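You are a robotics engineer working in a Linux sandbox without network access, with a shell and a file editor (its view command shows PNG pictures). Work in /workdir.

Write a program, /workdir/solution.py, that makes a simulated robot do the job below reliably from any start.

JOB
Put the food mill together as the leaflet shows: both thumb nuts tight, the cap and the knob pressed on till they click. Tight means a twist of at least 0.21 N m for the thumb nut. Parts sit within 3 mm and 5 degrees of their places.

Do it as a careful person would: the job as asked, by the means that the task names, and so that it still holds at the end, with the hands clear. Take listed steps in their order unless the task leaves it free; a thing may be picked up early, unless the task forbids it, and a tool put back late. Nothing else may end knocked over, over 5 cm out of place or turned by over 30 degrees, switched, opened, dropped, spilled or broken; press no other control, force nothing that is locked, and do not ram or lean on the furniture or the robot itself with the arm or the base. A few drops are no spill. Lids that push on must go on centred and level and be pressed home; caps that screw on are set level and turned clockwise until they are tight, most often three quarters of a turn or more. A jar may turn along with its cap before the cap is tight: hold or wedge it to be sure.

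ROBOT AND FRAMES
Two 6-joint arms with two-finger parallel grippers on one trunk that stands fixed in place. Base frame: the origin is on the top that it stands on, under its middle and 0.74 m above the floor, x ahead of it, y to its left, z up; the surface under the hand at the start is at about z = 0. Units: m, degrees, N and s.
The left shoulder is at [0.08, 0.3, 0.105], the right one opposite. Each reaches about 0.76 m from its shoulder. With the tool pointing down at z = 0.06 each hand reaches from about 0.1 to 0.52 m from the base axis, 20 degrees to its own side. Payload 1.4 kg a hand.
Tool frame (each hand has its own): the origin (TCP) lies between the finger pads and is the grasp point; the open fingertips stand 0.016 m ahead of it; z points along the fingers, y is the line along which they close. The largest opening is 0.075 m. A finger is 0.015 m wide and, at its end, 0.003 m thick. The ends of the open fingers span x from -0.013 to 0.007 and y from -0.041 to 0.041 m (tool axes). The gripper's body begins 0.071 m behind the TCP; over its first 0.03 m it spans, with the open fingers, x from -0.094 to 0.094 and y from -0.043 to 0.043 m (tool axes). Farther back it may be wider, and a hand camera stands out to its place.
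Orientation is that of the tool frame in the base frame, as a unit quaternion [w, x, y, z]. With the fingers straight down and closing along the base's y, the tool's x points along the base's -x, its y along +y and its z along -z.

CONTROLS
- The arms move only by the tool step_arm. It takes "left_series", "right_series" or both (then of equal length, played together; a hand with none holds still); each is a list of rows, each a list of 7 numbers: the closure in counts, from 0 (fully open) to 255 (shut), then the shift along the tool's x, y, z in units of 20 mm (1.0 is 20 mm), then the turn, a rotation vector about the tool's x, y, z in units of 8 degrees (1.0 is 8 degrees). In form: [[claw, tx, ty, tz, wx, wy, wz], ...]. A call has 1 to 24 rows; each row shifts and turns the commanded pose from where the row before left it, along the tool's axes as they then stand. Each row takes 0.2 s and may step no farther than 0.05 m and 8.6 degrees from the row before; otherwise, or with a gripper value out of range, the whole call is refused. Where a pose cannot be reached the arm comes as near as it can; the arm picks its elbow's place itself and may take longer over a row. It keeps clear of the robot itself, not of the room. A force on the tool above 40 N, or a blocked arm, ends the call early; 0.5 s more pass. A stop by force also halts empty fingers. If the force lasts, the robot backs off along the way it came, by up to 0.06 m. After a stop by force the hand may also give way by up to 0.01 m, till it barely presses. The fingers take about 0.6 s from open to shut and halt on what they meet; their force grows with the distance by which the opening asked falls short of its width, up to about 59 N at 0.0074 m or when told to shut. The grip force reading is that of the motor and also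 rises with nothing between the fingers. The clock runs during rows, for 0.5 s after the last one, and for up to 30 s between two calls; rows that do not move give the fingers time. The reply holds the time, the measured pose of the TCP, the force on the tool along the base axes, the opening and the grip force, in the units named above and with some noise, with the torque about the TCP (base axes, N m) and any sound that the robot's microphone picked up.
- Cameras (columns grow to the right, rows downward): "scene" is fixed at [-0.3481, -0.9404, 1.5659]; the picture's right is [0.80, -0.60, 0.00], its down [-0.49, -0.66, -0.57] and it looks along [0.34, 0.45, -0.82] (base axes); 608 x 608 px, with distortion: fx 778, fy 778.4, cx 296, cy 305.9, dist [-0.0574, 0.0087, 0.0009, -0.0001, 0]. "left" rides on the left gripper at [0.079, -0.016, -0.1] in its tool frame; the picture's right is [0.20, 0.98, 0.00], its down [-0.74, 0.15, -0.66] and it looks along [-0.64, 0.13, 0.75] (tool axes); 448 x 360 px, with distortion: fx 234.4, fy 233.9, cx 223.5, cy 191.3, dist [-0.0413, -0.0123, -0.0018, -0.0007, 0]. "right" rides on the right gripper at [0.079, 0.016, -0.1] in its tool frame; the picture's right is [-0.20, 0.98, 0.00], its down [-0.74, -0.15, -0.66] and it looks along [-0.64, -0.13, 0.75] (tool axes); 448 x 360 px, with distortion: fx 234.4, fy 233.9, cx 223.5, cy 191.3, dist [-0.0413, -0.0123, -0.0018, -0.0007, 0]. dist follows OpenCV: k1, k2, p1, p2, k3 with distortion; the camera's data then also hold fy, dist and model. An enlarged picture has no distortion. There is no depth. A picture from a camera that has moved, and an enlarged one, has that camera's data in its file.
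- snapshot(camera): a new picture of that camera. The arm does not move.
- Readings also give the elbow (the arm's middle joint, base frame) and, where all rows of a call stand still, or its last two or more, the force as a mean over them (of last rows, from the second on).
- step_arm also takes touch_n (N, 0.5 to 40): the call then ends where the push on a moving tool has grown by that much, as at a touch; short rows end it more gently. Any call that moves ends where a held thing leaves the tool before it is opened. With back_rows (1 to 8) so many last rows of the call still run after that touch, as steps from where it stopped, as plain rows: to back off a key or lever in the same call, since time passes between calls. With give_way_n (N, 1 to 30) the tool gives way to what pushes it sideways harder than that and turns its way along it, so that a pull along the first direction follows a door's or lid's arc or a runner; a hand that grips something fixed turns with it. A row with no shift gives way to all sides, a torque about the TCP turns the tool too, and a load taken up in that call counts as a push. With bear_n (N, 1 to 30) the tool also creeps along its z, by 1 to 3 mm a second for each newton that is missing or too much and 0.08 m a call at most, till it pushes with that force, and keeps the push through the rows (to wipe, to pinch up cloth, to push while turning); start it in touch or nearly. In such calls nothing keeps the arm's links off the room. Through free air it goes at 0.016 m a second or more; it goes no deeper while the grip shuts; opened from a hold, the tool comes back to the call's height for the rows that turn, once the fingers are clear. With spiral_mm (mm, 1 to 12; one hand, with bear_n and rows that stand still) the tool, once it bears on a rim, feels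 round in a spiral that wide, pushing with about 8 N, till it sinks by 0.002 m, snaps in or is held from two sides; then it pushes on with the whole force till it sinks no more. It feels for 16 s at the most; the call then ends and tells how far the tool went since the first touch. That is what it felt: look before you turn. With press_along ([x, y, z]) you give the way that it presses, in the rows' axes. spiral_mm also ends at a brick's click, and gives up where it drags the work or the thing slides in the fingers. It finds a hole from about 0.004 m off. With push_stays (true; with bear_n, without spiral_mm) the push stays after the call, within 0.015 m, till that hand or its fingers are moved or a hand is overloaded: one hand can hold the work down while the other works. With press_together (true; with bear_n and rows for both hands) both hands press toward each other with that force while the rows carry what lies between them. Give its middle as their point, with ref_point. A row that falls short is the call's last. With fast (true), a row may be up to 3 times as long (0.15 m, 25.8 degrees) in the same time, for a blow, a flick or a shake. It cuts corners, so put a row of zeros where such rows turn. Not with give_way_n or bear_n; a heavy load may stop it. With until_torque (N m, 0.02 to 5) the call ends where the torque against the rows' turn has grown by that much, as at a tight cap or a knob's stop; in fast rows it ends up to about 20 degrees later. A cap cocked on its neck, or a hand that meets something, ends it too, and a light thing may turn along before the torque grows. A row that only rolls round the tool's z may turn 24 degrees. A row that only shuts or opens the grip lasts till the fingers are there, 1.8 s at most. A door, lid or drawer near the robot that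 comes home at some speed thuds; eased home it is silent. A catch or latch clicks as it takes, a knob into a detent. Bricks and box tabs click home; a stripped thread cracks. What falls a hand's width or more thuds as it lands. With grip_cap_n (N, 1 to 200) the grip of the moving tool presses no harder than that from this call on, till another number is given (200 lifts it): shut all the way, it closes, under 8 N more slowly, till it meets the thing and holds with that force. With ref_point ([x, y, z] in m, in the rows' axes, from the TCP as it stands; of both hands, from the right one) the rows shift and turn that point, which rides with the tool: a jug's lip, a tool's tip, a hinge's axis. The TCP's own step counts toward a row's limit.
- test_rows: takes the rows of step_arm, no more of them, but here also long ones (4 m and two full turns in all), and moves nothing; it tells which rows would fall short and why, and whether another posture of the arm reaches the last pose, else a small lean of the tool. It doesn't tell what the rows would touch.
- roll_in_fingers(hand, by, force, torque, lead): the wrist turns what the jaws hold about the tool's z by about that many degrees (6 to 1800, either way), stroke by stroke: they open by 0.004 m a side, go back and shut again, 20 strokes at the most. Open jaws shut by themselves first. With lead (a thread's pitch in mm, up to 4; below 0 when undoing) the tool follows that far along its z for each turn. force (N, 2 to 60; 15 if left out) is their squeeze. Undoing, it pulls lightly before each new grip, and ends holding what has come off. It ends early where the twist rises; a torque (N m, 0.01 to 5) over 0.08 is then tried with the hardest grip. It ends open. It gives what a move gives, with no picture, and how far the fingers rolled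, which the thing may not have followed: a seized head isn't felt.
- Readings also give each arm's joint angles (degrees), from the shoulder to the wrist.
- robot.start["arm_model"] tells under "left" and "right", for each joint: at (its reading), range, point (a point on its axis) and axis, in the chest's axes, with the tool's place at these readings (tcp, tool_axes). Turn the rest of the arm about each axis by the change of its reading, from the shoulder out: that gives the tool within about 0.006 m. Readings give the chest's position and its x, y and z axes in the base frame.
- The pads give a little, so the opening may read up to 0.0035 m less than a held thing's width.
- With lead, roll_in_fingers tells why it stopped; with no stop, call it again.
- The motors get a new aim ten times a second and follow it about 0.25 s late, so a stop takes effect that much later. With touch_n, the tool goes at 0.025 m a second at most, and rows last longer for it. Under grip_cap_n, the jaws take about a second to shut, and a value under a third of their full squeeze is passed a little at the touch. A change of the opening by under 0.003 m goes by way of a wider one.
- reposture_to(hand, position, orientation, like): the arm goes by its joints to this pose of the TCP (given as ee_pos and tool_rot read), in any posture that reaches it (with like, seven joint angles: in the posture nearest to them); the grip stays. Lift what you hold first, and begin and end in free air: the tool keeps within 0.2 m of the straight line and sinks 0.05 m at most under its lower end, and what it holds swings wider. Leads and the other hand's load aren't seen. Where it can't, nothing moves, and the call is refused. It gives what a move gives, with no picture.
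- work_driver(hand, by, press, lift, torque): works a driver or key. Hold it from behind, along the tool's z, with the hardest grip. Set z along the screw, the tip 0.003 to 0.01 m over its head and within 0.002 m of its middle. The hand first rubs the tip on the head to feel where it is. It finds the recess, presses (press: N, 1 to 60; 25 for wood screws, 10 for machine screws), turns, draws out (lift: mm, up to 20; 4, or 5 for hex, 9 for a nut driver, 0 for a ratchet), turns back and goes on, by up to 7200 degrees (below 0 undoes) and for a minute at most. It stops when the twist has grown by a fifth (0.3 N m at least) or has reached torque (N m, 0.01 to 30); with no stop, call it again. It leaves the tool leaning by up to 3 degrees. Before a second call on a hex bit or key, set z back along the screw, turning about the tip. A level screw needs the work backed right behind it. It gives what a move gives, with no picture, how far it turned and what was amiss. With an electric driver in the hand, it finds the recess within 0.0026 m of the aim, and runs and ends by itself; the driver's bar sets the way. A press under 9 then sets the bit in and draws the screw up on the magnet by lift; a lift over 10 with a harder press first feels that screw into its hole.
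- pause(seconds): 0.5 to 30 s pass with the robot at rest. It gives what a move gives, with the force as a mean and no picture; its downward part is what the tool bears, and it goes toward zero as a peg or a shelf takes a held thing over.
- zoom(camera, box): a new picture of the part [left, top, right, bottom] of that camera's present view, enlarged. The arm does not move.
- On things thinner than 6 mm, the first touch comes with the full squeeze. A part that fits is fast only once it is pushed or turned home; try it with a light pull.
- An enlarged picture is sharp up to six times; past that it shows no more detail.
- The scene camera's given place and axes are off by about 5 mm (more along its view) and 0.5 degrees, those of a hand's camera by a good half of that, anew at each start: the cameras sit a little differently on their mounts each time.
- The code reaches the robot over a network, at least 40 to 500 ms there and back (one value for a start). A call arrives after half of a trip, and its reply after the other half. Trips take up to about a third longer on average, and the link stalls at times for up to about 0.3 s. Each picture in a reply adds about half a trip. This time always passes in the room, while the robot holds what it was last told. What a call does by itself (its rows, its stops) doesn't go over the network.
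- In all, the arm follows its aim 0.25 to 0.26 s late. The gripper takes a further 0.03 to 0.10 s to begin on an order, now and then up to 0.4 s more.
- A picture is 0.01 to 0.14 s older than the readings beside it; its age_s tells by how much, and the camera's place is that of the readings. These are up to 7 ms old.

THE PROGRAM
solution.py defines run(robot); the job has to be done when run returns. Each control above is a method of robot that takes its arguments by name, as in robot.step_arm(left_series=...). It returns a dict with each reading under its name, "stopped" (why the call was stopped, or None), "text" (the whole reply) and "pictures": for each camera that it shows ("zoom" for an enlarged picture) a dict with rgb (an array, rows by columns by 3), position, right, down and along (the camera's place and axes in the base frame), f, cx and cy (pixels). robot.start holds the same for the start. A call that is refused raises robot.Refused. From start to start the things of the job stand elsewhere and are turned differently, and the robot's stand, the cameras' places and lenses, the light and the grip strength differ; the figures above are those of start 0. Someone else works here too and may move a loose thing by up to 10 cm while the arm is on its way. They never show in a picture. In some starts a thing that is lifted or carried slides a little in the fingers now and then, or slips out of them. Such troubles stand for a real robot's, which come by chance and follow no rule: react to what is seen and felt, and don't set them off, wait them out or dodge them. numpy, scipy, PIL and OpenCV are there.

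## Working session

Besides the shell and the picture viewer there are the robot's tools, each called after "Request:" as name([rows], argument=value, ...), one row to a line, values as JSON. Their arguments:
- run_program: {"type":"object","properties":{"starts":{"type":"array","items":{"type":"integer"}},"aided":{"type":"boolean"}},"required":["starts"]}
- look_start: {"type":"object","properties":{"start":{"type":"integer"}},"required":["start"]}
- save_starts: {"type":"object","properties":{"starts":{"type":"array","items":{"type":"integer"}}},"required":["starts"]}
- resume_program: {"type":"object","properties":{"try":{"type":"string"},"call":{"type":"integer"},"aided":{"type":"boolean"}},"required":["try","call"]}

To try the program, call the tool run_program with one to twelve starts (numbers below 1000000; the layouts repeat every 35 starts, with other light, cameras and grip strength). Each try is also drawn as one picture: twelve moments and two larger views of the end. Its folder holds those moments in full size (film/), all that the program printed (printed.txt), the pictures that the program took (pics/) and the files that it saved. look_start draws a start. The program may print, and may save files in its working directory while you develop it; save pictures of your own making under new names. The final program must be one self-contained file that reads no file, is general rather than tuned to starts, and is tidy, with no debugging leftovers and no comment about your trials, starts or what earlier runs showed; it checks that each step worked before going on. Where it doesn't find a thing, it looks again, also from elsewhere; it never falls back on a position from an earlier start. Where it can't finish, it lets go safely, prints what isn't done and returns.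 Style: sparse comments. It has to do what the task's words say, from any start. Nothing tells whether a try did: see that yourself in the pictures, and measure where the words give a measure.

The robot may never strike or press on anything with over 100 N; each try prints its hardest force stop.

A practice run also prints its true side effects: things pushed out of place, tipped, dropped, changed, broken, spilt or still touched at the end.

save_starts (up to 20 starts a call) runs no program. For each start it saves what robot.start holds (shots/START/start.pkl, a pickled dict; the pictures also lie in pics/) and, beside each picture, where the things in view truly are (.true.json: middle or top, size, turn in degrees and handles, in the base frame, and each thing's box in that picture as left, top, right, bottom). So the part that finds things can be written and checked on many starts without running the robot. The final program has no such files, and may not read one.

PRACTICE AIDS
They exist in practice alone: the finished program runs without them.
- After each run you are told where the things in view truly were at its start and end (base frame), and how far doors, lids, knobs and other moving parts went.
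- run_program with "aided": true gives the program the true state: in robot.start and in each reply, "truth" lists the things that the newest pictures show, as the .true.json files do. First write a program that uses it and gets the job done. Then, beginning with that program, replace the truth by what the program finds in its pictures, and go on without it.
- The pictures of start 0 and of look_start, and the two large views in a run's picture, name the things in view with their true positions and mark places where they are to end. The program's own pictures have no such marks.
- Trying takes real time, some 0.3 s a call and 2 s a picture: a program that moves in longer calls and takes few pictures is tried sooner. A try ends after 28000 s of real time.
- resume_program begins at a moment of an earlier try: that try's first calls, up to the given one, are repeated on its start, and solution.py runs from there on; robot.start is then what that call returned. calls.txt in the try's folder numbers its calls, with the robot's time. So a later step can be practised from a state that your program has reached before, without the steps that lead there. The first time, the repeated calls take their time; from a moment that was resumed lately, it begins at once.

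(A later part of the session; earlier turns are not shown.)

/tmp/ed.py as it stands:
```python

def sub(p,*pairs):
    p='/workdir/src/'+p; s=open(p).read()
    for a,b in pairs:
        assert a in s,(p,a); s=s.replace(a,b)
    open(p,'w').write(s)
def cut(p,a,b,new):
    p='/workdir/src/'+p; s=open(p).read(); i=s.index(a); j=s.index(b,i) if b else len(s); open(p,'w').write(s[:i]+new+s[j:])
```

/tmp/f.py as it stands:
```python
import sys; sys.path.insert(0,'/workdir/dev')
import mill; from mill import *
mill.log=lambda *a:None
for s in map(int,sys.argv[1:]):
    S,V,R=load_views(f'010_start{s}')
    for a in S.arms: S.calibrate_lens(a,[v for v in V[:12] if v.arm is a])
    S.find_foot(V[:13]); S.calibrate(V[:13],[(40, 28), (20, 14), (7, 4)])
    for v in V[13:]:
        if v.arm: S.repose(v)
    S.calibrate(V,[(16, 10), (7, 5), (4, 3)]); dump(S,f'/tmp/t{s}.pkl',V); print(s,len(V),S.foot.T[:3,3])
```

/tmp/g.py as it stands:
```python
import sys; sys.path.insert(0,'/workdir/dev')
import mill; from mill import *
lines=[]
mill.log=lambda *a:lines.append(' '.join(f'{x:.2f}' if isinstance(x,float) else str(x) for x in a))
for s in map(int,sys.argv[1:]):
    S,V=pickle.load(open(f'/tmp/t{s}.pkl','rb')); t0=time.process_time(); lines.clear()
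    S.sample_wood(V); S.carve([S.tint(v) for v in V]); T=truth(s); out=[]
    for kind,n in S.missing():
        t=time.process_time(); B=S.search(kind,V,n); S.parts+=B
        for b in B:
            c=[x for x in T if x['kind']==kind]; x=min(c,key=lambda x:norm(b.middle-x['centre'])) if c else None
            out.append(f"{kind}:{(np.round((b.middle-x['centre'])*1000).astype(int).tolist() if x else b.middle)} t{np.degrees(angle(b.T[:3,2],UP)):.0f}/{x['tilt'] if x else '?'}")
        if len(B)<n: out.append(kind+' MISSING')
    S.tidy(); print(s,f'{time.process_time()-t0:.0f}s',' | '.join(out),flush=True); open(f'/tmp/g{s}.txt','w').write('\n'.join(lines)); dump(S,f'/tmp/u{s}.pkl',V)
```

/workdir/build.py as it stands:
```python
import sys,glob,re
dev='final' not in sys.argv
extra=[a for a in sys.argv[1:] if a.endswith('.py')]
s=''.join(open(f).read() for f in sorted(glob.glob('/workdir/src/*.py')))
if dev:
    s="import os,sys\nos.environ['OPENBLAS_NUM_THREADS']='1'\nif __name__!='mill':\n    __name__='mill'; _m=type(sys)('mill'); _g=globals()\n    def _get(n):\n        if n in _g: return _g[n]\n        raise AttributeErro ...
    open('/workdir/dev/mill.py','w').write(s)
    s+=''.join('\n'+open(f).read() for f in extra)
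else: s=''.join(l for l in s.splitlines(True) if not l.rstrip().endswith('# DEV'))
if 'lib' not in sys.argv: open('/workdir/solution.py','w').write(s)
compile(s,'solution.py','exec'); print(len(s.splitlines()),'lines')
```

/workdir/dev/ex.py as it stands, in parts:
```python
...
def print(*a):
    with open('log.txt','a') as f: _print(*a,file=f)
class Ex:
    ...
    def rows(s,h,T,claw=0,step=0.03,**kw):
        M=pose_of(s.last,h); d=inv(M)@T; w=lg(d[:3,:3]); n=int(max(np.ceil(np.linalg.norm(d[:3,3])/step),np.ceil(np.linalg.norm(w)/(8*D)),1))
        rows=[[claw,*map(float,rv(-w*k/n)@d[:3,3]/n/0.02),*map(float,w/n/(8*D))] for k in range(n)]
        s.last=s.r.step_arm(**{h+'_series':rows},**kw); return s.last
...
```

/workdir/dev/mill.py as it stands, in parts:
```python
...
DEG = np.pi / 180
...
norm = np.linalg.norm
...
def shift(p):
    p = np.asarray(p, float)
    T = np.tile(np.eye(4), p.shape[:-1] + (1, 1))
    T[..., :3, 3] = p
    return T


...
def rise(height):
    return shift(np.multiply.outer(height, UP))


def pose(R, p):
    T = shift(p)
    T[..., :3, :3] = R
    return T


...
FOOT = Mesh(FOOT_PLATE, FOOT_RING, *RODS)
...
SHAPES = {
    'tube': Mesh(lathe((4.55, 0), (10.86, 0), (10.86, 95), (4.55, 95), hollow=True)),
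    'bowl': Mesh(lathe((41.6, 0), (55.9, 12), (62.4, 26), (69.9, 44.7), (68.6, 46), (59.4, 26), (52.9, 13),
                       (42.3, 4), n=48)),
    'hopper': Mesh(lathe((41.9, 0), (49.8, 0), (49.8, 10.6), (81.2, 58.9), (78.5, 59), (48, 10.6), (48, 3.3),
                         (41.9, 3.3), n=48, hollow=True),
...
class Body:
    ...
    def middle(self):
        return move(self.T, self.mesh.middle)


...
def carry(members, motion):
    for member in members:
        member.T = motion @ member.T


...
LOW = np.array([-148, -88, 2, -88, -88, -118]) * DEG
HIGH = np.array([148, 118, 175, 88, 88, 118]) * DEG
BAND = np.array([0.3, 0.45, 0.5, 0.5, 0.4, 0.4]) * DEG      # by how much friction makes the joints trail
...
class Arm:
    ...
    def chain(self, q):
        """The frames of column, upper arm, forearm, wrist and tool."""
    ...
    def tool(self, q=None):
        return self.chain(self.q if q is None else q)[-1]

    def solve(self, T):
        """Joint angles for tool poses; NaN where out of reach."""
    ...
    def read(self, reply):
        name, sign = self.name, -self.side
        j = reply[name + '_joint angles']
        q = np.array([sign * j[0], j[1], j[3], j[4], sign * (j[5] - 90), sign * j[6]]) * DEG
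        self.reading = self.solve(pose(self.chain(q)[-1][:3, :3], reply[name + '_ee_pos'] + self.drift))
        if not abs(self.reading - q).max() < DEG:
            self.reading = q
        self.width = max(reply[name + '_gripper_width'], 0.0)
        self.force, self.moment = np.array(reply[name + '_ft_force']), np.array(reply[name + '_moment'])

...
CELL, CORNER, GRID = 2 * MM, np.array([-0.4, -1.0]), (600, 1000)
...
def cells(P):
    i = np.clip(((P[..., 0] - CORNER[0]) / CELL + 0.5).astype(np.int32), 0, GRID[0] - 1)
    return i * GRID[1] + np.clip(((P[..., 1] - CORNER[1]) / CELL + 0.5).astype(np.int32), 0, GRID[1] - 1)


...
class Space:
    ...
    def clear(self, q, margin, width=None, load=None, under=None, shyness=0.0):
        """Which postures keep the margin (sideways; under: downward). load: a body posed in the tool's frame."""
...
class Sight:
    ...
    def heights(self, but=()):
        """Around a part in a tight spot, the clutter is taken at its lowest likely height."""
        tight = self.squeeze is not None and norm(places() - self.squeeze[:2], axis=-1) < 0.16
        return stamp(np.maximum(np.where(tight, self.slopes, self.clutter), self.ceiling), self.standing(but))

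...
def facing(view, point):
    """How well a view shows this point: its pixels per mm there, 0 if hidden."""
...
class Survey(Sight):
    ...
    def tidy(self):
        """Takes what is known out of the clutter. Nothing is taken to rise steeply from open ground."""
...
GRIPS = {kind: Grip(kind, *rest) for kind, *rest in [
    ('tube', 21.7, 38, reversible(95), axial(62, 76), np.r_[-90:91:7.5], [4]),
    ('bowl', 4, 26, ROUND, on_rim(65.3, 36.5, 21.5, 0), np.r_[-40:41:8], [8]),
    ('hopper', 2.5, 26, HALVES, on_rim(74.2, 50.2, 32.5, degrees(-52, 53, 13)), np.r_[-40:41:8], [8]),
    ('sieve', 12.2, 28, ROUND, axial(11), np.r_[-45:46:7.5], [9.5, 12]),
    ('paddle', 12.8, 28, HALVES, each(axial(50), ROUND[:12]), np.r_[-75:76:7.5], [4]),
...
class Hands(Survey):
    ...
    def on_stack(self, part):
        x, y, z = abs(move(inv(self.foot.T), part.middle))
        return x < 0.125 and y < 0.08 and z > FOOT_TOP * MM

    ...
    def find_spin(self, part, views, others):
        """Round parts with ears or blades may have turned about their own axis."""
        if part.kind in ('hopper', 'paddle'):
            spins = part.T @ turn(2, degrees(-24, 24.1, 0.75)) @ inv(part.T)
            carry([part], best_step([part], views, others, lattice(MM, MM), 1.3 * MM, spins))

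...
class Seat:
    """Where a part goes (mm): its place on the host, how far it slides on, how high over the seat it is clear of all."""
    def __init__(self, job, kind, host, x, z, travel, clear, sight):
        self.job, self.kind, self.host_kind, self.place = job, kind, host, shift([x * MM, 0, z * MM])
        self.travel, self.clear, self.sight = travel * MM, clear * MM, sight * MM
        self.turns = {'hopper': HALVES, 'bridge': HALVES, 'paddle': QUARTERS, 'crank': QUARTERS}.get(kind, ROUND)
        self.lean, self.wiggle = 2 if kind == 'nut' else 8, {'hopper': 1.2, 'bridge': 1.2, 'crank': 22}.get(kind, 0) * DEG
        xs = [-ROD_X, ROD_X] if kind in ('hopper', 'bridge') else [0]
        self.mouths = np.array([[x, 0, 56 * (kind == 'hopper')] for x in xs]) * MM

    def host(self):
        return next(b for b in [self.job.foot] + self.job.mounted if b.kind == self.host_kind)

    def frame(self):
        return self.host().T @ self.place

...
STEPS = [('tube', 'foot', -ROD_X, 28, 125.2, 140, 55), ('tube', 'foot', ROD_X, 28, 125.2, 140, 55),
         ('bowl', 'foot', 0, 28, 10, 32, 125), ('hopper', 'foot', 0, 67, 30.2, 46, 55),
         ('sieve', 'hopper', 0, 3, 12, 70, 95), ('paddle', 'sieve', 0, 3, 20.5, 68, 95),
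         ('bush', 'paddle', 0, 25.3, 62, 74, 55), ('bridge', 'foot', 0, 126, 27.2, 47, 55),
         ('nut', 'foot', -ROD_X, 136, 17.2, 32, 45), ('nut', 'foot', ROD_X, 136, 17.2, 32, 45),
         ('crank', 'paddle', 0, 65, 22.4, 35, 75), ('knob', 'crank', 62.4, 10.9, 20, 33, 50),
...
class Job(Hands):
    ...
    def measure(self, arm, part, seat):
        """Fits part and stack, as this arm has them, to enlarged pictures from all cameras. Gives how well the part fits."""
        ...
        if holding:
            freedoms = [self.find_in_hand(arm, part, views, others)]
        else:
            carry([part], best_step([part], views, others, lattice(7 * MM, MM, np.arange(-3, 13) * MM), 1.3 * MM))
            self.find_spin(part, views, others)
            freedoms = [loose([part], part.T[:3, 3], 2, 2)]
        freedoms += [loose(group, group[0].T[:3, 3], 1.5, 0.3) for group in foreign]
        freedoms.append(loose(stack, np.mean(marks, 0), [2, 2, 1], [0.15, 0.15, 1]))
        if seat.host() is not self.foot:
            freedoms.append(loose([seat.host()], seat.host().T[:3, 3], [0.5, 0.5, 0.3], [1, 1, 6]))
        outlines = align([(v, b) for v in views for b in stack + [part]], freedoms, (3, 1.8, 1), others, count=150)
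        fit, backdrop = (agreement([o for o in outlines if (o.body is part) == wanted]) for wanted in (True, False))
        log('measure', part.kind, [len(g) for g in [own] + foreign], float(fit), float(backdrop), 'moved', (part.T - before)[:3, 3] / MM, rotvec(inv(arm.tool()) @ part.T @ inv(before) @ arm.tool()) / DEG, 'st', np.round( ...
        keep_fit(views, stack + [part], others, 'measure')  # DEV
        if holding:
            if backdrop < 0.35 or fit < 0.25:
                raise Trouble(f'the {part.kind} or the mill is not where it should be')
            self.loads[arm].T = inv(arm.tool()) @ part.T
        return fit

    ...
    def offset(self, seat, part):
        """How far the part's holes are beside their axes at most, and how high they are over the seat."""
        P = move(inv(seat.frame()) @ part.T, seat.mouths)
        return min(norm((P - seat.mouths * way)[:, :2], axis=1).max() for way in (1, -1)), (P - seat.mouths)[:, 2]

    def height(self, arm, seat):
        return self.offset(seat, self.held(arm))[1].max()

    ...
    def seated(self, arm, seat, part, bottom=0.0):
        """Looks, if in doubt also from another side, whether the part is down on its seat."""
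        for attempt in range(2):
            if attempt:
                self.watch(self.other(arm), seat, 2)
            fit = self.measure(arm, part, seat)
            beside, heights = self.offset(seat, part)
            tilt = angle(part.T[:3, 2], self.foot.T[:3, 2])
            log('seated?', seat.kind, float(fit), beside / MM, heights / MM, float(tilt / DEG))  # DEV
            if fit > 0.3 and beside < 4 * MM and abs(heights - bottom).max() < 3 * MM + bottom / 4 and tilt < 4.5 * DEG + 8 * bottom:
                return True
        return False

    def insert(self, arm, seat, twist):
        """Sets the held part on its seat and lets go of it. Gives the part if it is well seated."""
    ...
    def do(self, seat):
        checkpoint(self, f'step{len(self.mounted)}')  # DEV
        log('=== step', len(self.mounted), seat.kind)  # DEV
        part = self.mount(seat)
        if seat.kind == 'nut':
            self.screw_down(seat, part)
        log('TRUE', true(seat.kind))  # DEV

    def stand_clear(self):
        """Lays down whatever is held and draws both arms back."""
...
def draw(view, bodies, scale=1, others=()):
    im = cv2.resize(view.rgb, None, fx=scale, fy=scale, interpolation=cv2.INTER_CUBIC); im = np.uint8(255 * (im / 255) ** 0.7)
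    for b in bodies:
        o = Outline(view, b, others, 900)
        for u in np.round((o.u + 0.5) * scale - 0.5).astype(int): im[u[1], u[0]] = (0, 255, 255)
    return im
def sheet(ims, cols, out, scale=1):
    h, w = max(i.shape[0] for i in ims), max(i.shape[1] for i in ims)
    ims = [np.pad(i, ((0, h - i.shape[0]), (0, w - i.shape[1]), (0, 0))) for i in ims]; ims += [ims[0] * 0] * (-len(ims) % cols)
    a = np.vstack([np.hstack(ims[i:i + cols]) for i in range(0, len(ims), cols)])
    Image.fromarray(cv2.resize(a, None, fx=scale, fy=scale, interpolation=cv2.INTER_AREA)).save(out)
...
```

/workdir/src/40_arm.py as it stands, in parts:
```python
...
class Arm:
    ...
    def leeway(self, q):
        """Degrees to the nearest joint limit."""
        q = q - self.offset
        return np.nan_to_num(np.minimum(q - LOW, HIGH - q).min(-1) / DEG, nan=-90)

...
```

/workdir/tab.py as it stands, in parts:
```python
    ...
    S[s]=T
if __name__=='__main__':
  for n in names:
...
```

View /tmp/v.jpg

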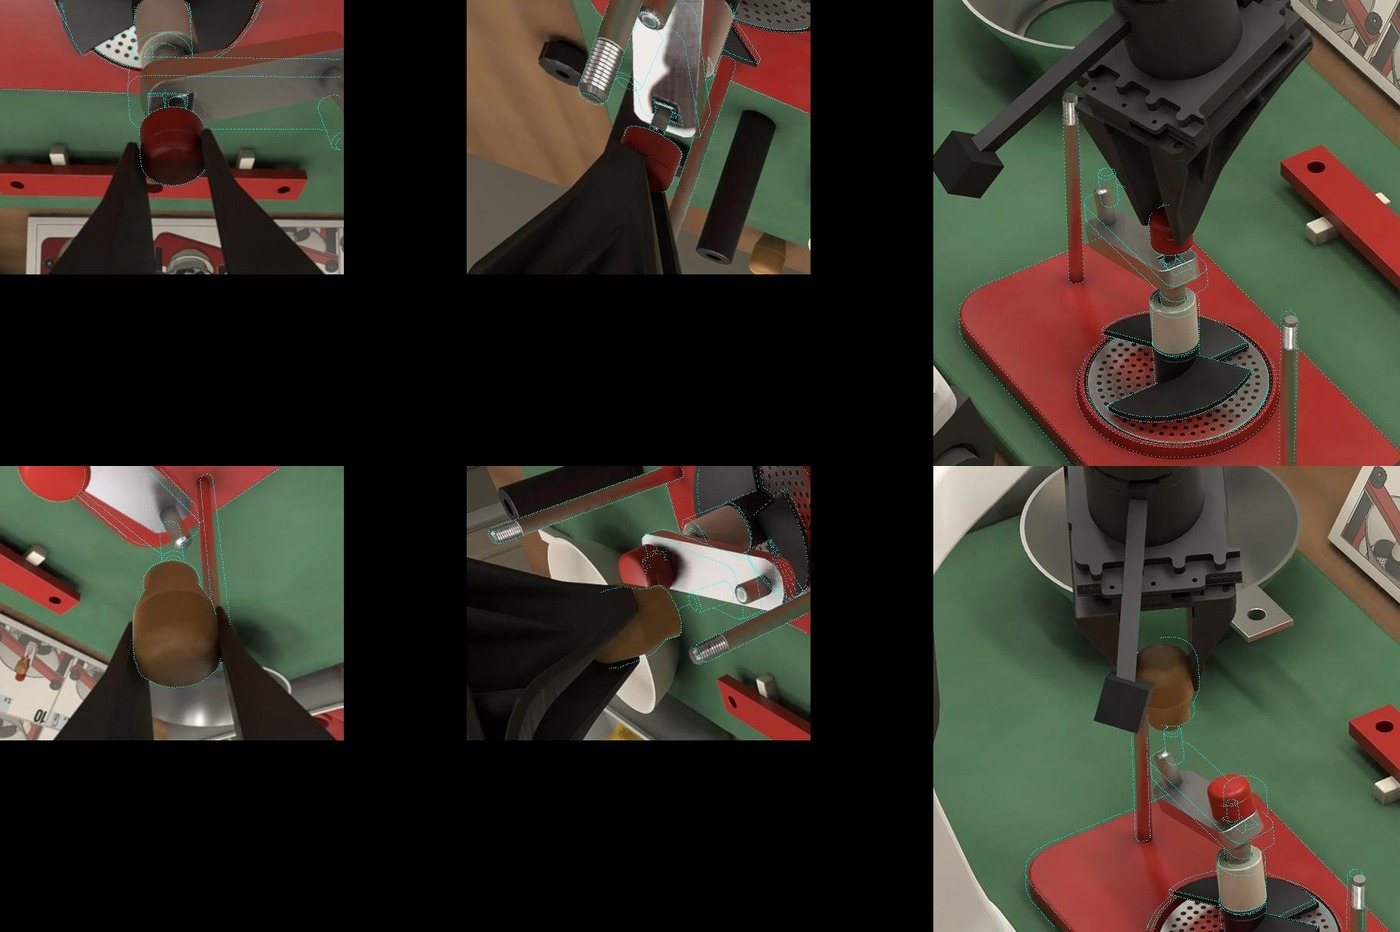

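```bash
cd /workdir && python - <<'E'
exec(open('/tmp/ed.py').read())
sub('85_hands.py',("if part.kind in ('hopper', 'paddle'):","if part.kind in ('hopper', 'paddle', 'crank'):"),
("Round parts with ears or blades may have turned about their own axis.","Parts with ears, blades or an arm may have turned about their own axis."))
sub('90_job.py',("""        if seat.host() is not self.foot:
""","""        if seat.host() is not self.foot:
            if seat.kind in ('crank', 'knob'):
                self.find_spin(seat.host(), views, others)
"""),
("tilt < 4.5 * DEG + 8 * bottom:","tilt < seat.wobble:"),
("""        self.lean, self.wiggle = 2 if kind == 'nut' else 8, {'hopper': 1.2, 'bridge': 1.2, 'crank': 22}.get(kind, 0) * DEG
""","""        self.lean = 2 if kind == 'nut' else 8                                           # degrees, while it enters
        self.wobble = (9 if kind in ('nut', 'crank') else 4.5) * DEG                    # till it is fastened
        self.wiggle = {'hopper': 1.2, 'bridge': 1.2, 'crank': 22}.get(kind, 0) * DEG    # helps it on
"""),("backdrop < 0.35 or fit < 0.25","backdrop < 0.3 or fit < 0.22"))
E
cat > dev/dry.py <<'E'
import sys; sys.path.insert(0,'/workdir/dev')
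import mill; from mill import *
L=[]; mill.log=lambda *a:L.append(a) or (V and print(*a))
V='-v' in sys.argv
class Dry:
    class Refused(Exception): pass
    def __init__(s,S): s.S=S; s.q={a.name:a.reading.copy() for a in S.arms}; s.w={a.name:.075 for a in S.arms}; s.t=0; s.n=0; s.kind=None; s.strokes=0
    def reply(s,stopped=None,heard=None):
        r=dict(stopped=stopped,text='',heard=heard); s.n+=1; s.t+=.3
        for a in s.S.arms:
            q=s.q[a.name]; j=q/DEG; g=-a.side
            r.update({a.name+'_joint angles':[g*j[0],j[1],0,j[2],j[3],g*j[4]+90,g*j[5]],a.name+'_ee_pos':a.chain(q)[-1][:3,3]-a.drift,a.name+'_gripper_width':s.w[a.name],a.name+'_ft_force':[0,0,0],a.name+'_moment':[0,0,0]})
        return r
    def step_arm(s,fast=False,until_torque=None,grip_cap_n=None,**k):
        (key,rows),=k.items(); a=next(a for a in s.S.arms if key.startswith(a.name)); T=a.chain(s.q[a.name])[-1]; m=3 if fast else 1
        assert 0<len(rows)<=24
        for r in rows:
            assert norm(r[1:4])*.02<=.05*m and norm(r[4:])*8<=8.6*m,r
            T=T@pose(Rotation.from_rotvec(np.array(r[4:])*8*DEG).as_matrix(),np.array(r[1:4])*.02)
        s.q[a.name]=a.solve(T); assert not np.isnan(s.q[a.name]).any(); s.t+=.2*len(rows)+.5
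        s.w[a.name]=GRIPS[s.kind].width if rows[-1][0]==255 else .075*(1-rows[-1][0]/255)
        if until_torque:
            s.strokes+=len(rows)
            if s.strokes>100: s.strokes=0; return s.reply('torque')
        return s.reply(heard='snap' if s.kind in('cap','knob') and a in s.S.loads and s.S.height(a,s.seat)<0 else None)
    def test_rows(s,**k): return dict(text='')
    def reposture_to(s,**k): s.t+=1; return s.reply()
mill.best_step=lambda *a:np.eye(4); mill.align=lambda *a,**k:[]; mill.agreement=lambda o:1.0
def snap(S,arm,box=None):
    v=copy.copy(S.wholes[arm]); v.T=arm.tool()@arm.lens if arm else S.scene_fix@v.T; v.arm=arm; v.flags=None; S.robot.t+=.3; S.robot.pics+=1; return v
Job.snap=snap; Job.tint=lambda S,v:v; Job.likeness=lambda *a:1.0; Job.carve=lambda S,v:S.tidy(); Job.guesses=lambda *a:[]
Job.recognise=lambda S,kind,poses,*a:(Body(SHAPES[kind],poses[0],kind),1.0)
def seated(S,arm,seat,part,bottom=0):
    S.measure(arm,part,seat); carry([part],rise(bottom-S.offset(seat,part)[1].mean())); return True
Job.seated=seated
t0=Job.tighten; Job.tighten=lambda *a:t0(*a) or True
p0=Job.put_down
def put_down(S,arm,goal):
    p0(S,arm,goal); b=S.parts[-1]
    if abs(goal[2,2])>.8 and len(GRIPS[b.kind].turns)>4: b.T=shift([*goal[:2,3],S.floor.ravel()[cells(goal[:3,3])]])
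Job.put_down=put_down
l0=Job.let_go
def let_go(S,arm):
    b=l0(S,arm)
    if b.kind in('cap','knob') and S.on_stack(b): carry([b],rise(-S.offset(S.robot.seat,b)[1].mean()))
    return b
Job.let_go=let_go
def load(n):
    S,_=pickle.load(open(f'/tmp/u{n}.pkl','rb')); S.__class__=Job; S.mounted=[]; S.origin=None; S.sounds=[]; S.ceiling=0; S.squeeze=None
    for b in S.parts: b.mesh=SHAPES[b.kind]
    S.foot.mesh=FOOT; S.tidy(); S.robot=R=Dry(S); R.pics=0
    for a in S.arms: a.robot=R; a.hands={}; a.aim=a.reading.copy()
    return S,R
if __name__=='__main__':
  for n in [int(a) for a in sys.argv[1:] if a.isdigit()]:
    S,R=load(n); out=[]; c0=time.process_time()
    for step in STEPS:
        R.seat=seat=Seat(S,*step); R.kind=seat.kind; L.clear(); bad=''
        try: S.do(seat)
        except Trouble as e:
            bad='FAIL'; S.loads.clear(); b=next((b for b in S.parts if b.kind==seat.kind and b not in S.mounted),None)
            if b: b.T=seat.frame(); S.mounted.append(b)
            else: S.mounted.append(Body(SHAPES[seat.kind],seat.frame(),seat.kind)); S.parts.append(S.mounted[-1])
        out.append(seat.kind+':'+''.join(f"{x[3][0]}{x[6]:.0f}{'' if x[-1] is None else '!'}{'' if x[4] else '>'}" if x[0]=='plan' and np.isfinite(x[2]) else f's{x[1][0]}{x[2]}' if x[0]=='stroke' else '' for x in L)+bad+''.join({f'[{x[1]}]' for x in L if x[0]=='TROUBLE'}))
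    S.stand_clear()
    print(n,f'cpu {time.process_time()-c0:.0f} t {R.t:.0f} calls {R.n} pics {R.pics}',' '.join(out),flush=True)
E
python build.py lib && (python dev/dry.py 1 4 6 15 19 > /tmp/d1.txt 2>&1 & python dev/dry.py 2 5 8 18 > /tmp/d2.txt 2>&1; wait; tail -n 12 /tmp/d1.txt /tmp/d2.txt | cut -c1-420)
```

```text
2342 lines
==> /tmp/d1.txt <==
    there, wholes = self.inspect(part)
                    ~~~~~~~~~~~~^^^^^^
  File "/workdir/dev/mill.py", line 1556, in inspect
    wholes, views = self.close_ups(part.middle, part.mesh.radius)
                    ~~~~~~~~~~~~~~^^^^^^^^^^^^^^^^^^^^^^^^^^^^^^^
  File "/workdir/dev/mill.py", line 1537, in close_ups
    wholes.append(self.tint(self.snap(arm)))
                            ~~~~~~~~~^^^^^
  File "/workdir/dev/dry.py", line 30, in snap
    v=copy.copy(S.wholes[arm]); v.T=arm.tool()@arm.lens if arm else S.scene_fix@v.T; v.arm=arm; v.flags=None; S.robot.t+=.3; S.robot.pics+=1; return v
                ^^^^^^^^
AttributeError: 'Job' object has no attribute 'wholes'

==> /tmp/d2.txt <==
    there, wholes = self.inspect(part)
                    ~~~~~~~~~~~~^^^^^^
  File "/workdir/dev/mill.py", line 1556, in inspect
    wholes, views = self.close_ups(part.middle, part.mesh.radius)
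                    ~~~~~~~~~~~~~~^^^^^^^^^^^^^^^^^^^^^^^^^^^^^^^
  File "/workdir/dev/mill.py", line 1537, in close_ups
    wholes.append(self.tint(self.snap(arm)))
                            ~~~~~~~~~^^^^^
  File "/workdir/dev/dry.py", line 30, in snap
    v=copy.copy(S.wholes[arm]); v.T=arm.tool()@arm.lens if arm else S.scene_fix@v.T; v.arm=arm; v.flags=None; S.robot.t+=.3; S.robot.pics+=1; return v
                ^^^^^^^^
AttributeError: 'Job' object has no attribute 'wholes'
```

```bash
cd /workdir && time ( (python /tmp/f.py 1 4 6 15 19 && python /tmp/g.py 1 4 6 15 19 && python dev/dry.py 1 4 6 15 19) > /tmp/d1.txt 2>&1 & (python /tmp/f.py 2 5 8 18 && python /tmp/g.py 2 5 8 18 && python dev/dry.py 2 5 8 18) > /tmp/d2.txt 2>&1; wait ); grep -c MISSING /tmp/d?.txt; tail -qn 6 /tmp/d1.txt /tmp/d2.txt | cut -c1-420
```

```text
Still running in the background as job /tmp/bash_jobs.1000/ef35fd7c0538 (pid 5439).
```

```bash
cd /workdir; tail -qn 4 /tmp/d1.txt /tmp/d2.txt | cut -c1-420; ps aux | grep "python" | head -5
```

```text
19 35s bowl:[0, -3, 1] t1/0 | bridge:[0, -3, -1] t1/0 | hopper:[-1, 0, -1] t0/0 | sieve:[0, -1, 2] t11/13 | paddle:[0, -1, 3] t19/20 | tube:[1, -2, 0] t1/0 | tube:[1, -2, -1] t1/0 | crank:[1, -3, -3] t3/0 | knob:[1, -3, 1] t2/0 | bush:[0, -3, 3] t90/90 | nut:[0, -3, 2] t6/0 | nut:[1, -4, 0] t0/0 | cap:[-1, -4, 0] t1/0
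1 cpu 163 t 3818 calls 1518 pics 666 tube:r30l23r38r30!r30!r30!r30!r38!r30!r38!l23!l23!r38!l38!FAIL[the fingers are blocked at the tube] tube:r15r23r23r15!r23!r15!r23!r23!r23!r30!r15!r15!r23!r23!FAIL[the fingers are blocked at the tube] bowl:r22r22r22r22!r22!r23!r22!r23!r22!r23!r22!r22!r22!r23!FAIL[the fingers are blocked at the bowl] hopper:l33l33l33l33!l36!l33!l33!l36!l33!l33!l36!l33!l33!l44!FAIL[the fingers are bl
4 cpu 167 t 4299 calls 1809 pics 822 tube:r23r15r23r23!r15!r23!r23!r23!r23!r30!r23!r23!r23!r23!FAIL[the fingers are blocked at the tube] tube:r15r15r15r15!r15!r15!r30!r15!r15!r23!r23!r23!r23!r15!FAIL[the fingers are blocked at the tube] bowl:r23r23r23r23!r27!r23!r23!r27!r23!r22!r22!r23!r23!r27!FAIL[the fingers are blocked at the bowl] hopper:r33r33r36r33!r33!r33!l33!r33!r36!l33!r36!r33!l33!r33!FAIL[the fingers are bl
6 cpu 185 t 4642 calls 1955 pics 878 tube:r15r15r23r23!r23!r23!r15!r15!r23!r15!r23!r15!r23!r15!FAIL[the fingers are blocked at the tube] tube:r15r15r15r15!r15!r23!r15!r23!r15!r15!r15!r15!r23!r23!FAIL[the fingers are blocked at the tube] bowl:r23r23r23r23!r23!r22!r23!r23!r23!r22!r23!r22!r22!r23!FAIL[the fingers are blocked at the bowl] hopper:r33r33r33r33!r33!r33!r33!r33!r33!r50!r33!r33!r40![the fingers are blocked at
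18 43s bowl:[0, 0, 0] t0/0 | bridge:[0, 0, -2] t1/0 | hopper:[-1, 2, -3] t1/0 | sieve:[-3, 2, -2] t15/16 | paddle:[0, 0, 2] t0/0 | tube:[1, 1, -1] t0/0 | tube:[0, 0, -1] t0/0 | crank:[1, 0, -3] t1/0 | knob:[-1, -1, 3] t1/0 | bush:[6, 1, 10] t41/90 | nut:[0, -3, -1] t4/0 | nut:[-103, 100, 1] t0/0 | cap:[2, 1, 4] t89/0
2 cpu 107 t 2929 calls 1210 pics 568 tube:r30l23r38r30!l23!l30!l23!r38!r30!r30!l30!r30!r30!r38!FAIL[the fingers are blocked at the tube] tube:r15 bowl:r22r22r22r22!r22!r22!r22!r22!r22!r23!r23!r22!r23!r23!FAIL[the fingers are blocked at the bowl] hopper:l33l33l33l33!l36!l33!l33!l33!l33!l33!l33!l33!l33!l40!FAIL[the fingers are blocked at the hopper] sieve:l0 paddle:l8l8l8[the fingers are blocked at the paddle] bush:r15
5 cpu 220 t 4733 calls 1937 pics 858 tube:r23r23r23r23!r23!r23!r23!r23!r23!r15!r23!r23!r15!r23!FAIL[the fingers are blocked at the tube] tube:r15r15r23r23!r23!r15!r15!r15!r15!r15!r23!r15!r15!r15!FAIL[the fingers are blocked at the tube] bowl:r22r23r22r22!r23!r22!r23!r22!r22!r22!r22!r23!r23!r23!FAIL[the fingers are blocked at the bowl] hopper:r33r33r33r33!r33!r33!r33!r50!r33!r33!r33!r33!r33!r33!FAIL[the fingers are bl
8 cpu 244 t 4829 calls 2022 pics 912 tube:r15r15r23r15!r15!r15!r15!r30!r15!r15!r23!r15!r30!r15!FAIL[the fingers are blocked at the tube] tube:r15r15r15r15!r15!r30!r23!r23!r15!r23!r15!r23!r15!r15!FAIL[the fingers are blocked at the tube] bowl:r22r22r22r23!r22!r22!r23!r23!r23!r23!r23!r22!r23!r27!FAIL[the fingers are blocked at the bowl] hopper:r33r33r33r33!r33!r33!r33!r33!r33!r33!r33!r33!r33!r33!FAIL[the fingers are bl
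agent     5654  0.0  0.0   4320  2688 ?        S    03:21   0:00 grep python
```

```bash
cd /workdir && pkill -f dev/dry.py; grep -h "^[0-9]* [0-9]*s " /tmp/d1.txt /tmp/d2.txt | tr '|' '\n' | awk '/MISSING/ || /\[[^]]*([4-9]|[0-9][0-9])[],]/ || /^[0-9]+ [0-9]+s/' | tr '\n' '|'; python - <<'E'
s=open('/workdir/dev/dry.py').read()
s=s.replace("s.w={","s.cmd=dict(s.q); s.w={")
s=s.replace("T=a.chain(s.q[a.name])[-1]; m=","T=a.chain(s.cmd[a.name])[-1]; m=")
s=s.replace("""        s.q[a.name]=a.solve(T); assert""","""            s.cmd[a.name]=c=a.solve(T); s.q[a.name]=np.clip(s.q[a.name],c-BAND,c+BAND)
        assert""")
s=s.replace("return s.reply('torque')","s.cmd[a.name]=s.q[a.name]; return s.reply('torque')")
s=s.replace("def reposture_to(s,**k): s.t+=1;","def reposture_to(s,hand,**k): s.cmd[hand]=np.clip(s.q[hand],LOW+DEG,HIGH-DEG); s.t+=1;")
s=s.replace("a.aim=a.reading.copy()","a.aim=a.reading.copy(); a.adrift=False")
open('/workdir/dev/dry.py','w').write(s)
E
echo; (timeout 200 python dev/dry.py 1 4 > /tmp/d1.txt 2>&1 & timeout 200 python dev/dry.py 2 8 > /tmp/d2.txt 2>&1; wait; tail -qn 6 /tmp/d1.txt /tmp/d2.txt | cut -c1-520)
```

```text
1 37s bowl:[-1, -2, 1] t1/0 | hopper:[0, 0, -4] t0/0 | paddle:[-3, 1, 4] t9/10 | knob:[ 0.2   -0.244  0.039] t1/? |4 43s bowl:[-2, -2, 2] t1/0 | cap:[-2, -4, 2] t1/180|6 39s bowl:[-1, -2, 0] t1/0 | cap:[2, -4, -2] t1/0|15 43s bowl:[-1, 0, 0] t0/0 | crank:[-2, -4, 0] t1/0 | nut:[-4, -3, 5] t9/0 | nut:[-119, 443, 2] t1/0 |19 35s bowl:[0, -3, 1] t1/0 | nut:[1, -4, 0] t0/0 | cap:[-1, -4, 0] t1/0|2 37s bowl:[1, -3, 1] t0/0 | sieve:[5, 1, 0] t1/0 | knob:[0, -5, 1] t0/0 | nut:[1, -5, -1] t1/0 |5 41s bowl:[0, 1, 3] t1/0 | nut:[0, -4, 3] t34/36 |8 39s bowl:[0, -2, 2] t1/0 | bush:[4, -1, -5] t1/0 | nut:[1, -4, 1] t1/0 | nut:[0, -4, 1] t89/90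 | cap:[-1, -4, 1] t1/0|18 43s bowl:[0, 0, 0] t0/0 | bush:[6, 1, 10] t41/90 | nut:[-103, 100, 1] t0/0 | cap:[2, 1, 4] t89/0|
  File "/workdir/dev/mill.py", line 655, in call
    reply = getattr(self.robot, control)(**args)
  File "/workdir/dev/dry.py", line 18, in step_arm
    assert norm(r[1:4])*.02<=.05*m and norm(r[4:])*8<=8.6*m,r
           ^^^^^^^^^^^^^^^^^^^^^^^^^^^^^^^^^^^^^^^^^^^^^^^^
AssertionError: [0, 7.157547586573388, 1.9998369001318572, -5.041160933731183, -13.61003468114169, -0.22205856271306415, -16.392295921841544]
```

```bash
cd /workdir && cut -c1-400 /tmp/d1.txt | head -20; echo ---; grep -v "^    " /tmp/d2.txt | cut -c1-400 | head -24
```

```text
---
Traceback (most recent call last):
  File "/workdir/dev/mill.py", line 2109, in mount
  File "/workdir/dev/mill.py", line 2050, in insert
  File "/workdir/dev/mill.py", line 1968, in hover
  File "/workdir/dev/mill.py", line 1904, in watch
  File "/workdir/dev/mill.py", line 1904, in <genexpr>
  File "/workdir/dev/mill.py", line 990, in go
mill.Trouble: the left arm was stopped on its way

During handling of the above exception, another exception occurred:

Traceback (most recent call last):
  File "/workdir/dev/dry.py", line 60, in <module>
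  File "/workdir/dev/mill.py", line 2194, in do
  File "/workdir/dev/mill.py", line 2113, in mount
  File "/workdir/dev/mill.py", line 2084, in recover
  File "/workdir/dev/mill.py", line 1104, in park
  File "/workdir/dev/mill.py", line 987, in go
  File "/workdir/dev/mill.py", line 706, in glide
  File "/workdir/dev/mill.py", line 692, in trace
  File "/workdir/dev/mill.py", line 675, in send
  File "/workdir/dev/mill.py", line 655, in call
  File "/workdir/dev/dry.py", line 18, in step_arm
AssertionError: [0, 7.157547586573388, 1.9998369001318572, -5.041160933731183, -13.61003468114169, -0.22205856271306415, -16.392295921841544]
```

```bash
cd /workdir && python - <<'E'
exec(open('/tmp/ed.py').read())
sub('40_arm.py',('''        """Degrees to the nearest joint limit."""
        q = q - self.offset
        return np.nan_to_num(np.minimum(q - LOW, HIGH - q).min(-1) / DEG, nan=-90)''',
'''        """Degrees to the nearest joint limit. The wrist has to stay ahead of the column, too."""
        q = q - self.offset
        upper, fore, wrist = np.moveaxis(np.cumsum(q[..., 1:4], -1), -1, 0)
        ahead = 0.264 * np.sin(upper) + 0.245 * np.sin(fore) - 0.06 * np.cos(fore) + 0.074 * np.sin(wrist)
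        return np.nan_to_num(np.minimum(np.minimum(q - LOW, HIGH - q).min(-1), 4 * (ahead - 0.02)) / DEG, nan=-90)'''))
E
python build.py lib; timeout 400 python -m cProfile -o /tmp/prof dev/dry.py 2 2>&1 | tail -5 | cut -c1-500; python - <<'E'
import pstats
p=pstats.Stats('/tmp/prof'); import io,sys
s=io.StringIO(); p.stream=s; p.sort_stats('cumtime').print_stats(26); print('\n'.join(l[:110].replace('/workdir/dev/','') for l in s.getvalue().splitlines()[7:]))
E
```

```text
2344 lines
2 cpu 24 t 996 calls 353 pics 234 tube:r30 tube:r15 bowl:r22 hopper:l33 sieve:l0 paddle:l8 bush:r15 bridge:l10 nut:l11sl34 nut:r0sr33 crank:r20 knob:l30 cap:r15
   ncalls  tottime  percall  cumtime  percall filename:lineno(function)
    387/1    0.006    0.000   26.555   26.555 {built-in method builtins.exec}
        1    0.001    0.001   26.555   26.555 dev/dry.py:1(<module>)
       13    0.000    0.000   24.030    1.848 mill.py:2193(do)
       13    0.001    0.000   22.400    1.723 mill.py:2094(mount)
     1042    0.134    0.000   10.122    0.010 mill.py:809(clear)
       96    0.009    0.000    8.929    0.093 mill.py:973(go)
     1242    0.491    0.000    8.130    0.007 mill.py:796(from_robot)
       13    0.001    0.000    7.766    0.597 mill.py:2050(insert)
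       13    0.004    0.000    6.870    0.528 mill.py:1626(plan)
       13    0.002    0.000    6.325    0.487 mill.py:1966(hover)
       52    0.066    0.001    6.322    0.122 mill.py:1475(rate)
       82    0.006    0.000    6.270    0.076 mill.py:832(route)
      507    0.037    0.000    5.524    0.011 mill.py:837(free)
    32292    2.519    0.000    5.474    0.000 mill.py:541(to_segment)
147907/102835    0.151    0.000    5.300    0.000 {built-in method builtins.all}
     1277    0.011    0.000    5.133    0.004 mill.py:842(<genexpr>)
    10338    1.011    0.000    4.261    0.000 mill.py:562(chain)
       13    0.000    0.000    3.896    0.300 mill.py:1580(locate)
       13    0.002    0.000    3.894    0.300 mill.py:1556(inspect)
       13    0.005    0.000    3.866    0.297 mill.py:1712(pick)
       13    0.003    0.000    3.160    0.243 mill.py:1525(close_ups)
     2733    1.364    0.000    3.072    0.001 mill.py:786(over)
   164925    2.832    0.000    2.832    0.000 {method 'reduce' of 'numpy.ufunc' objects}
       15    0.001    0.000    2.391    0.159 mill.py:1699(approach)
       13    0.009    0.001    2.263    0.174 mill.py:1893(watch)
      110    0.003    0.000    2.192    0.020 mill.py:932(space)
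```

```bash
cd /workdir && (timeout 300 python dev/dry.py 1 4 6 15 > /tmp/d1.txt 2>&1 & timeout 300 python dev/dry.py 5 8 18 19 > /tmp/d2.txt 2>&1; wait; tail -qn 6 /tmp/d1.txt /tmp/d2.txt | cut -c1-420)
```

```text
1 cpu 20 t 994 calls 359 pics 223 tube:r30 tube:r15 bowl:r22 hopper:l33 sieve:l8 paddle:l15 bush:r15 bridge:l15 nut:l4sl23 nut:r0sr33 crank:r20 knob:r23 cap:r15
4 cpu 21 t 1018 calls 367 pics 238 tube:r23 tube:r15 bowl:r23 hopper:r33 sieve:r0 paddle:r15 bush:r8 bridge:r0 nut:r4sr33 nut:r4sr30 crank:r15 knob:r23 cap:r8
6 cpu 19 t 993 calls 355 pics 236 tube:r15 tube:r15 bowl:r23 hopper:r33 sieve:r0 paddle:r8 bush:r8 bridge:r0 nut:r0sr33 nut:r0sr28 crank:r15 knob:r23 cap:r23
15 cpu 127 t 1133 calls 365 pics 326 tube:r23 tube:r15 bowl:r22 hopper:r33 sieve:r0 paddle:r15 bush:r53 bridge:r0 nut:FAIL[there is no way to grasp the nut] nut:FAIL[there is no way to grasp the nut] crank:r15 knob:r75!>r15![there is no way to grasp the knob] cap:r135>r53>r8
5 cpu 29 t 1046 calls 380 pics 244 tube:r23 tube:r15 bowl:r22 hopper:r33 sieve:r0 paddle:r30 bush:r45>r8 bridge:r0 nut:r0sr34 nut:r0sr33 crank:r15 knob:r23 cap:r8
8 cpu 32 t 1102 calls 393 pics 249 tube:r15 tube:r15 bowl:r22 hopper:r33 sieve:r0 paddle:r15 bush:r8 bridge:r0 nut:r53>r0sr33 nut:r38>r0sr34 crank:r10 knob:r23 cap:r15
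18 cpu 30 t 990 calls 351 pics 275 tube:r23 tube:r15 bowl:r22 hopper:l33 sieve:l15 paddle:r8 bush:r60! bridge:r10 nut:r8sl30 nut:r4sr33 crank:r15 knob:r23 cap:FAIL[there is no way to grasp the cap]
19 cpu 36 t 1103 calls 397 pics 242 tube:r23 tube:r15 bowl:r23 hopper:r33 sieve:r0 paddle:r0 bush:r60 bridge:r0 nut:r0sr33 nut:r45>r45>r0sr30[there is no free way to put the nut down] crank:r10 knob:r23 cap:r8
```

```bash
cd /workdir && cat > /tmp/h.py <<'E'
import sys; sys.path.insert(0,'/workdir/dev')
from mill import *
ims=[]
for n,kind in ((15,'nut'),(18,'cap'),(15,'knob')):
    S,V=pickle.load(open(f'/tmp/u{n}.pkl','rb'))
    for b in [b for b in S.parts if b.kind==kind][:2]:
        print(n,kind,b.middle,b.T[:3,2],[ (o.kind,round(norm(o.middle-b.middle),3)) for o in S.parts if o is not b and norm(o.middle-b.middle)<.09])
        S.ceiling=0; h=S.heights(); i,j=((b.middle[:2]-CORNER)/CELL).astype(int)
        im=cv2.applyColorMap(np.uint8(np.clip(h[i-45:i+45,j-56:j+56]/0.12,0,1)*255),cv2.COLORMAP_TURBO)[::-1,::-1,::-1]
        vs=sorted(V,key=lambda v:-facing(v,b.middle))[:2]
        ims+=[cv2.resize(np.ascontiguousarray(im),(448,360),interpolation=cv2.INTER_NEAREST)]+[draw(v,[b]) for v in vs]
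sheet(ims,3,'/tmp/v.jpg',0.8)
E
python /tmp/h.py
```

```text
15 nut [ 0.26  -0.738  0.014] [0.154 0.025 0.988] [('knob', np.float64(0.042))]
15 nut [ 0.145 -0.292  0.011] [0.002 0.021 1.   ] []
18 cap [ 0.115 -0.235  0.013] [0.777 0.629 0.022] []
15 knob [ 0.228 -0.711  0.018] [-0.083 -0.977  0.197] [('nut', np.float64(0.042))]
```

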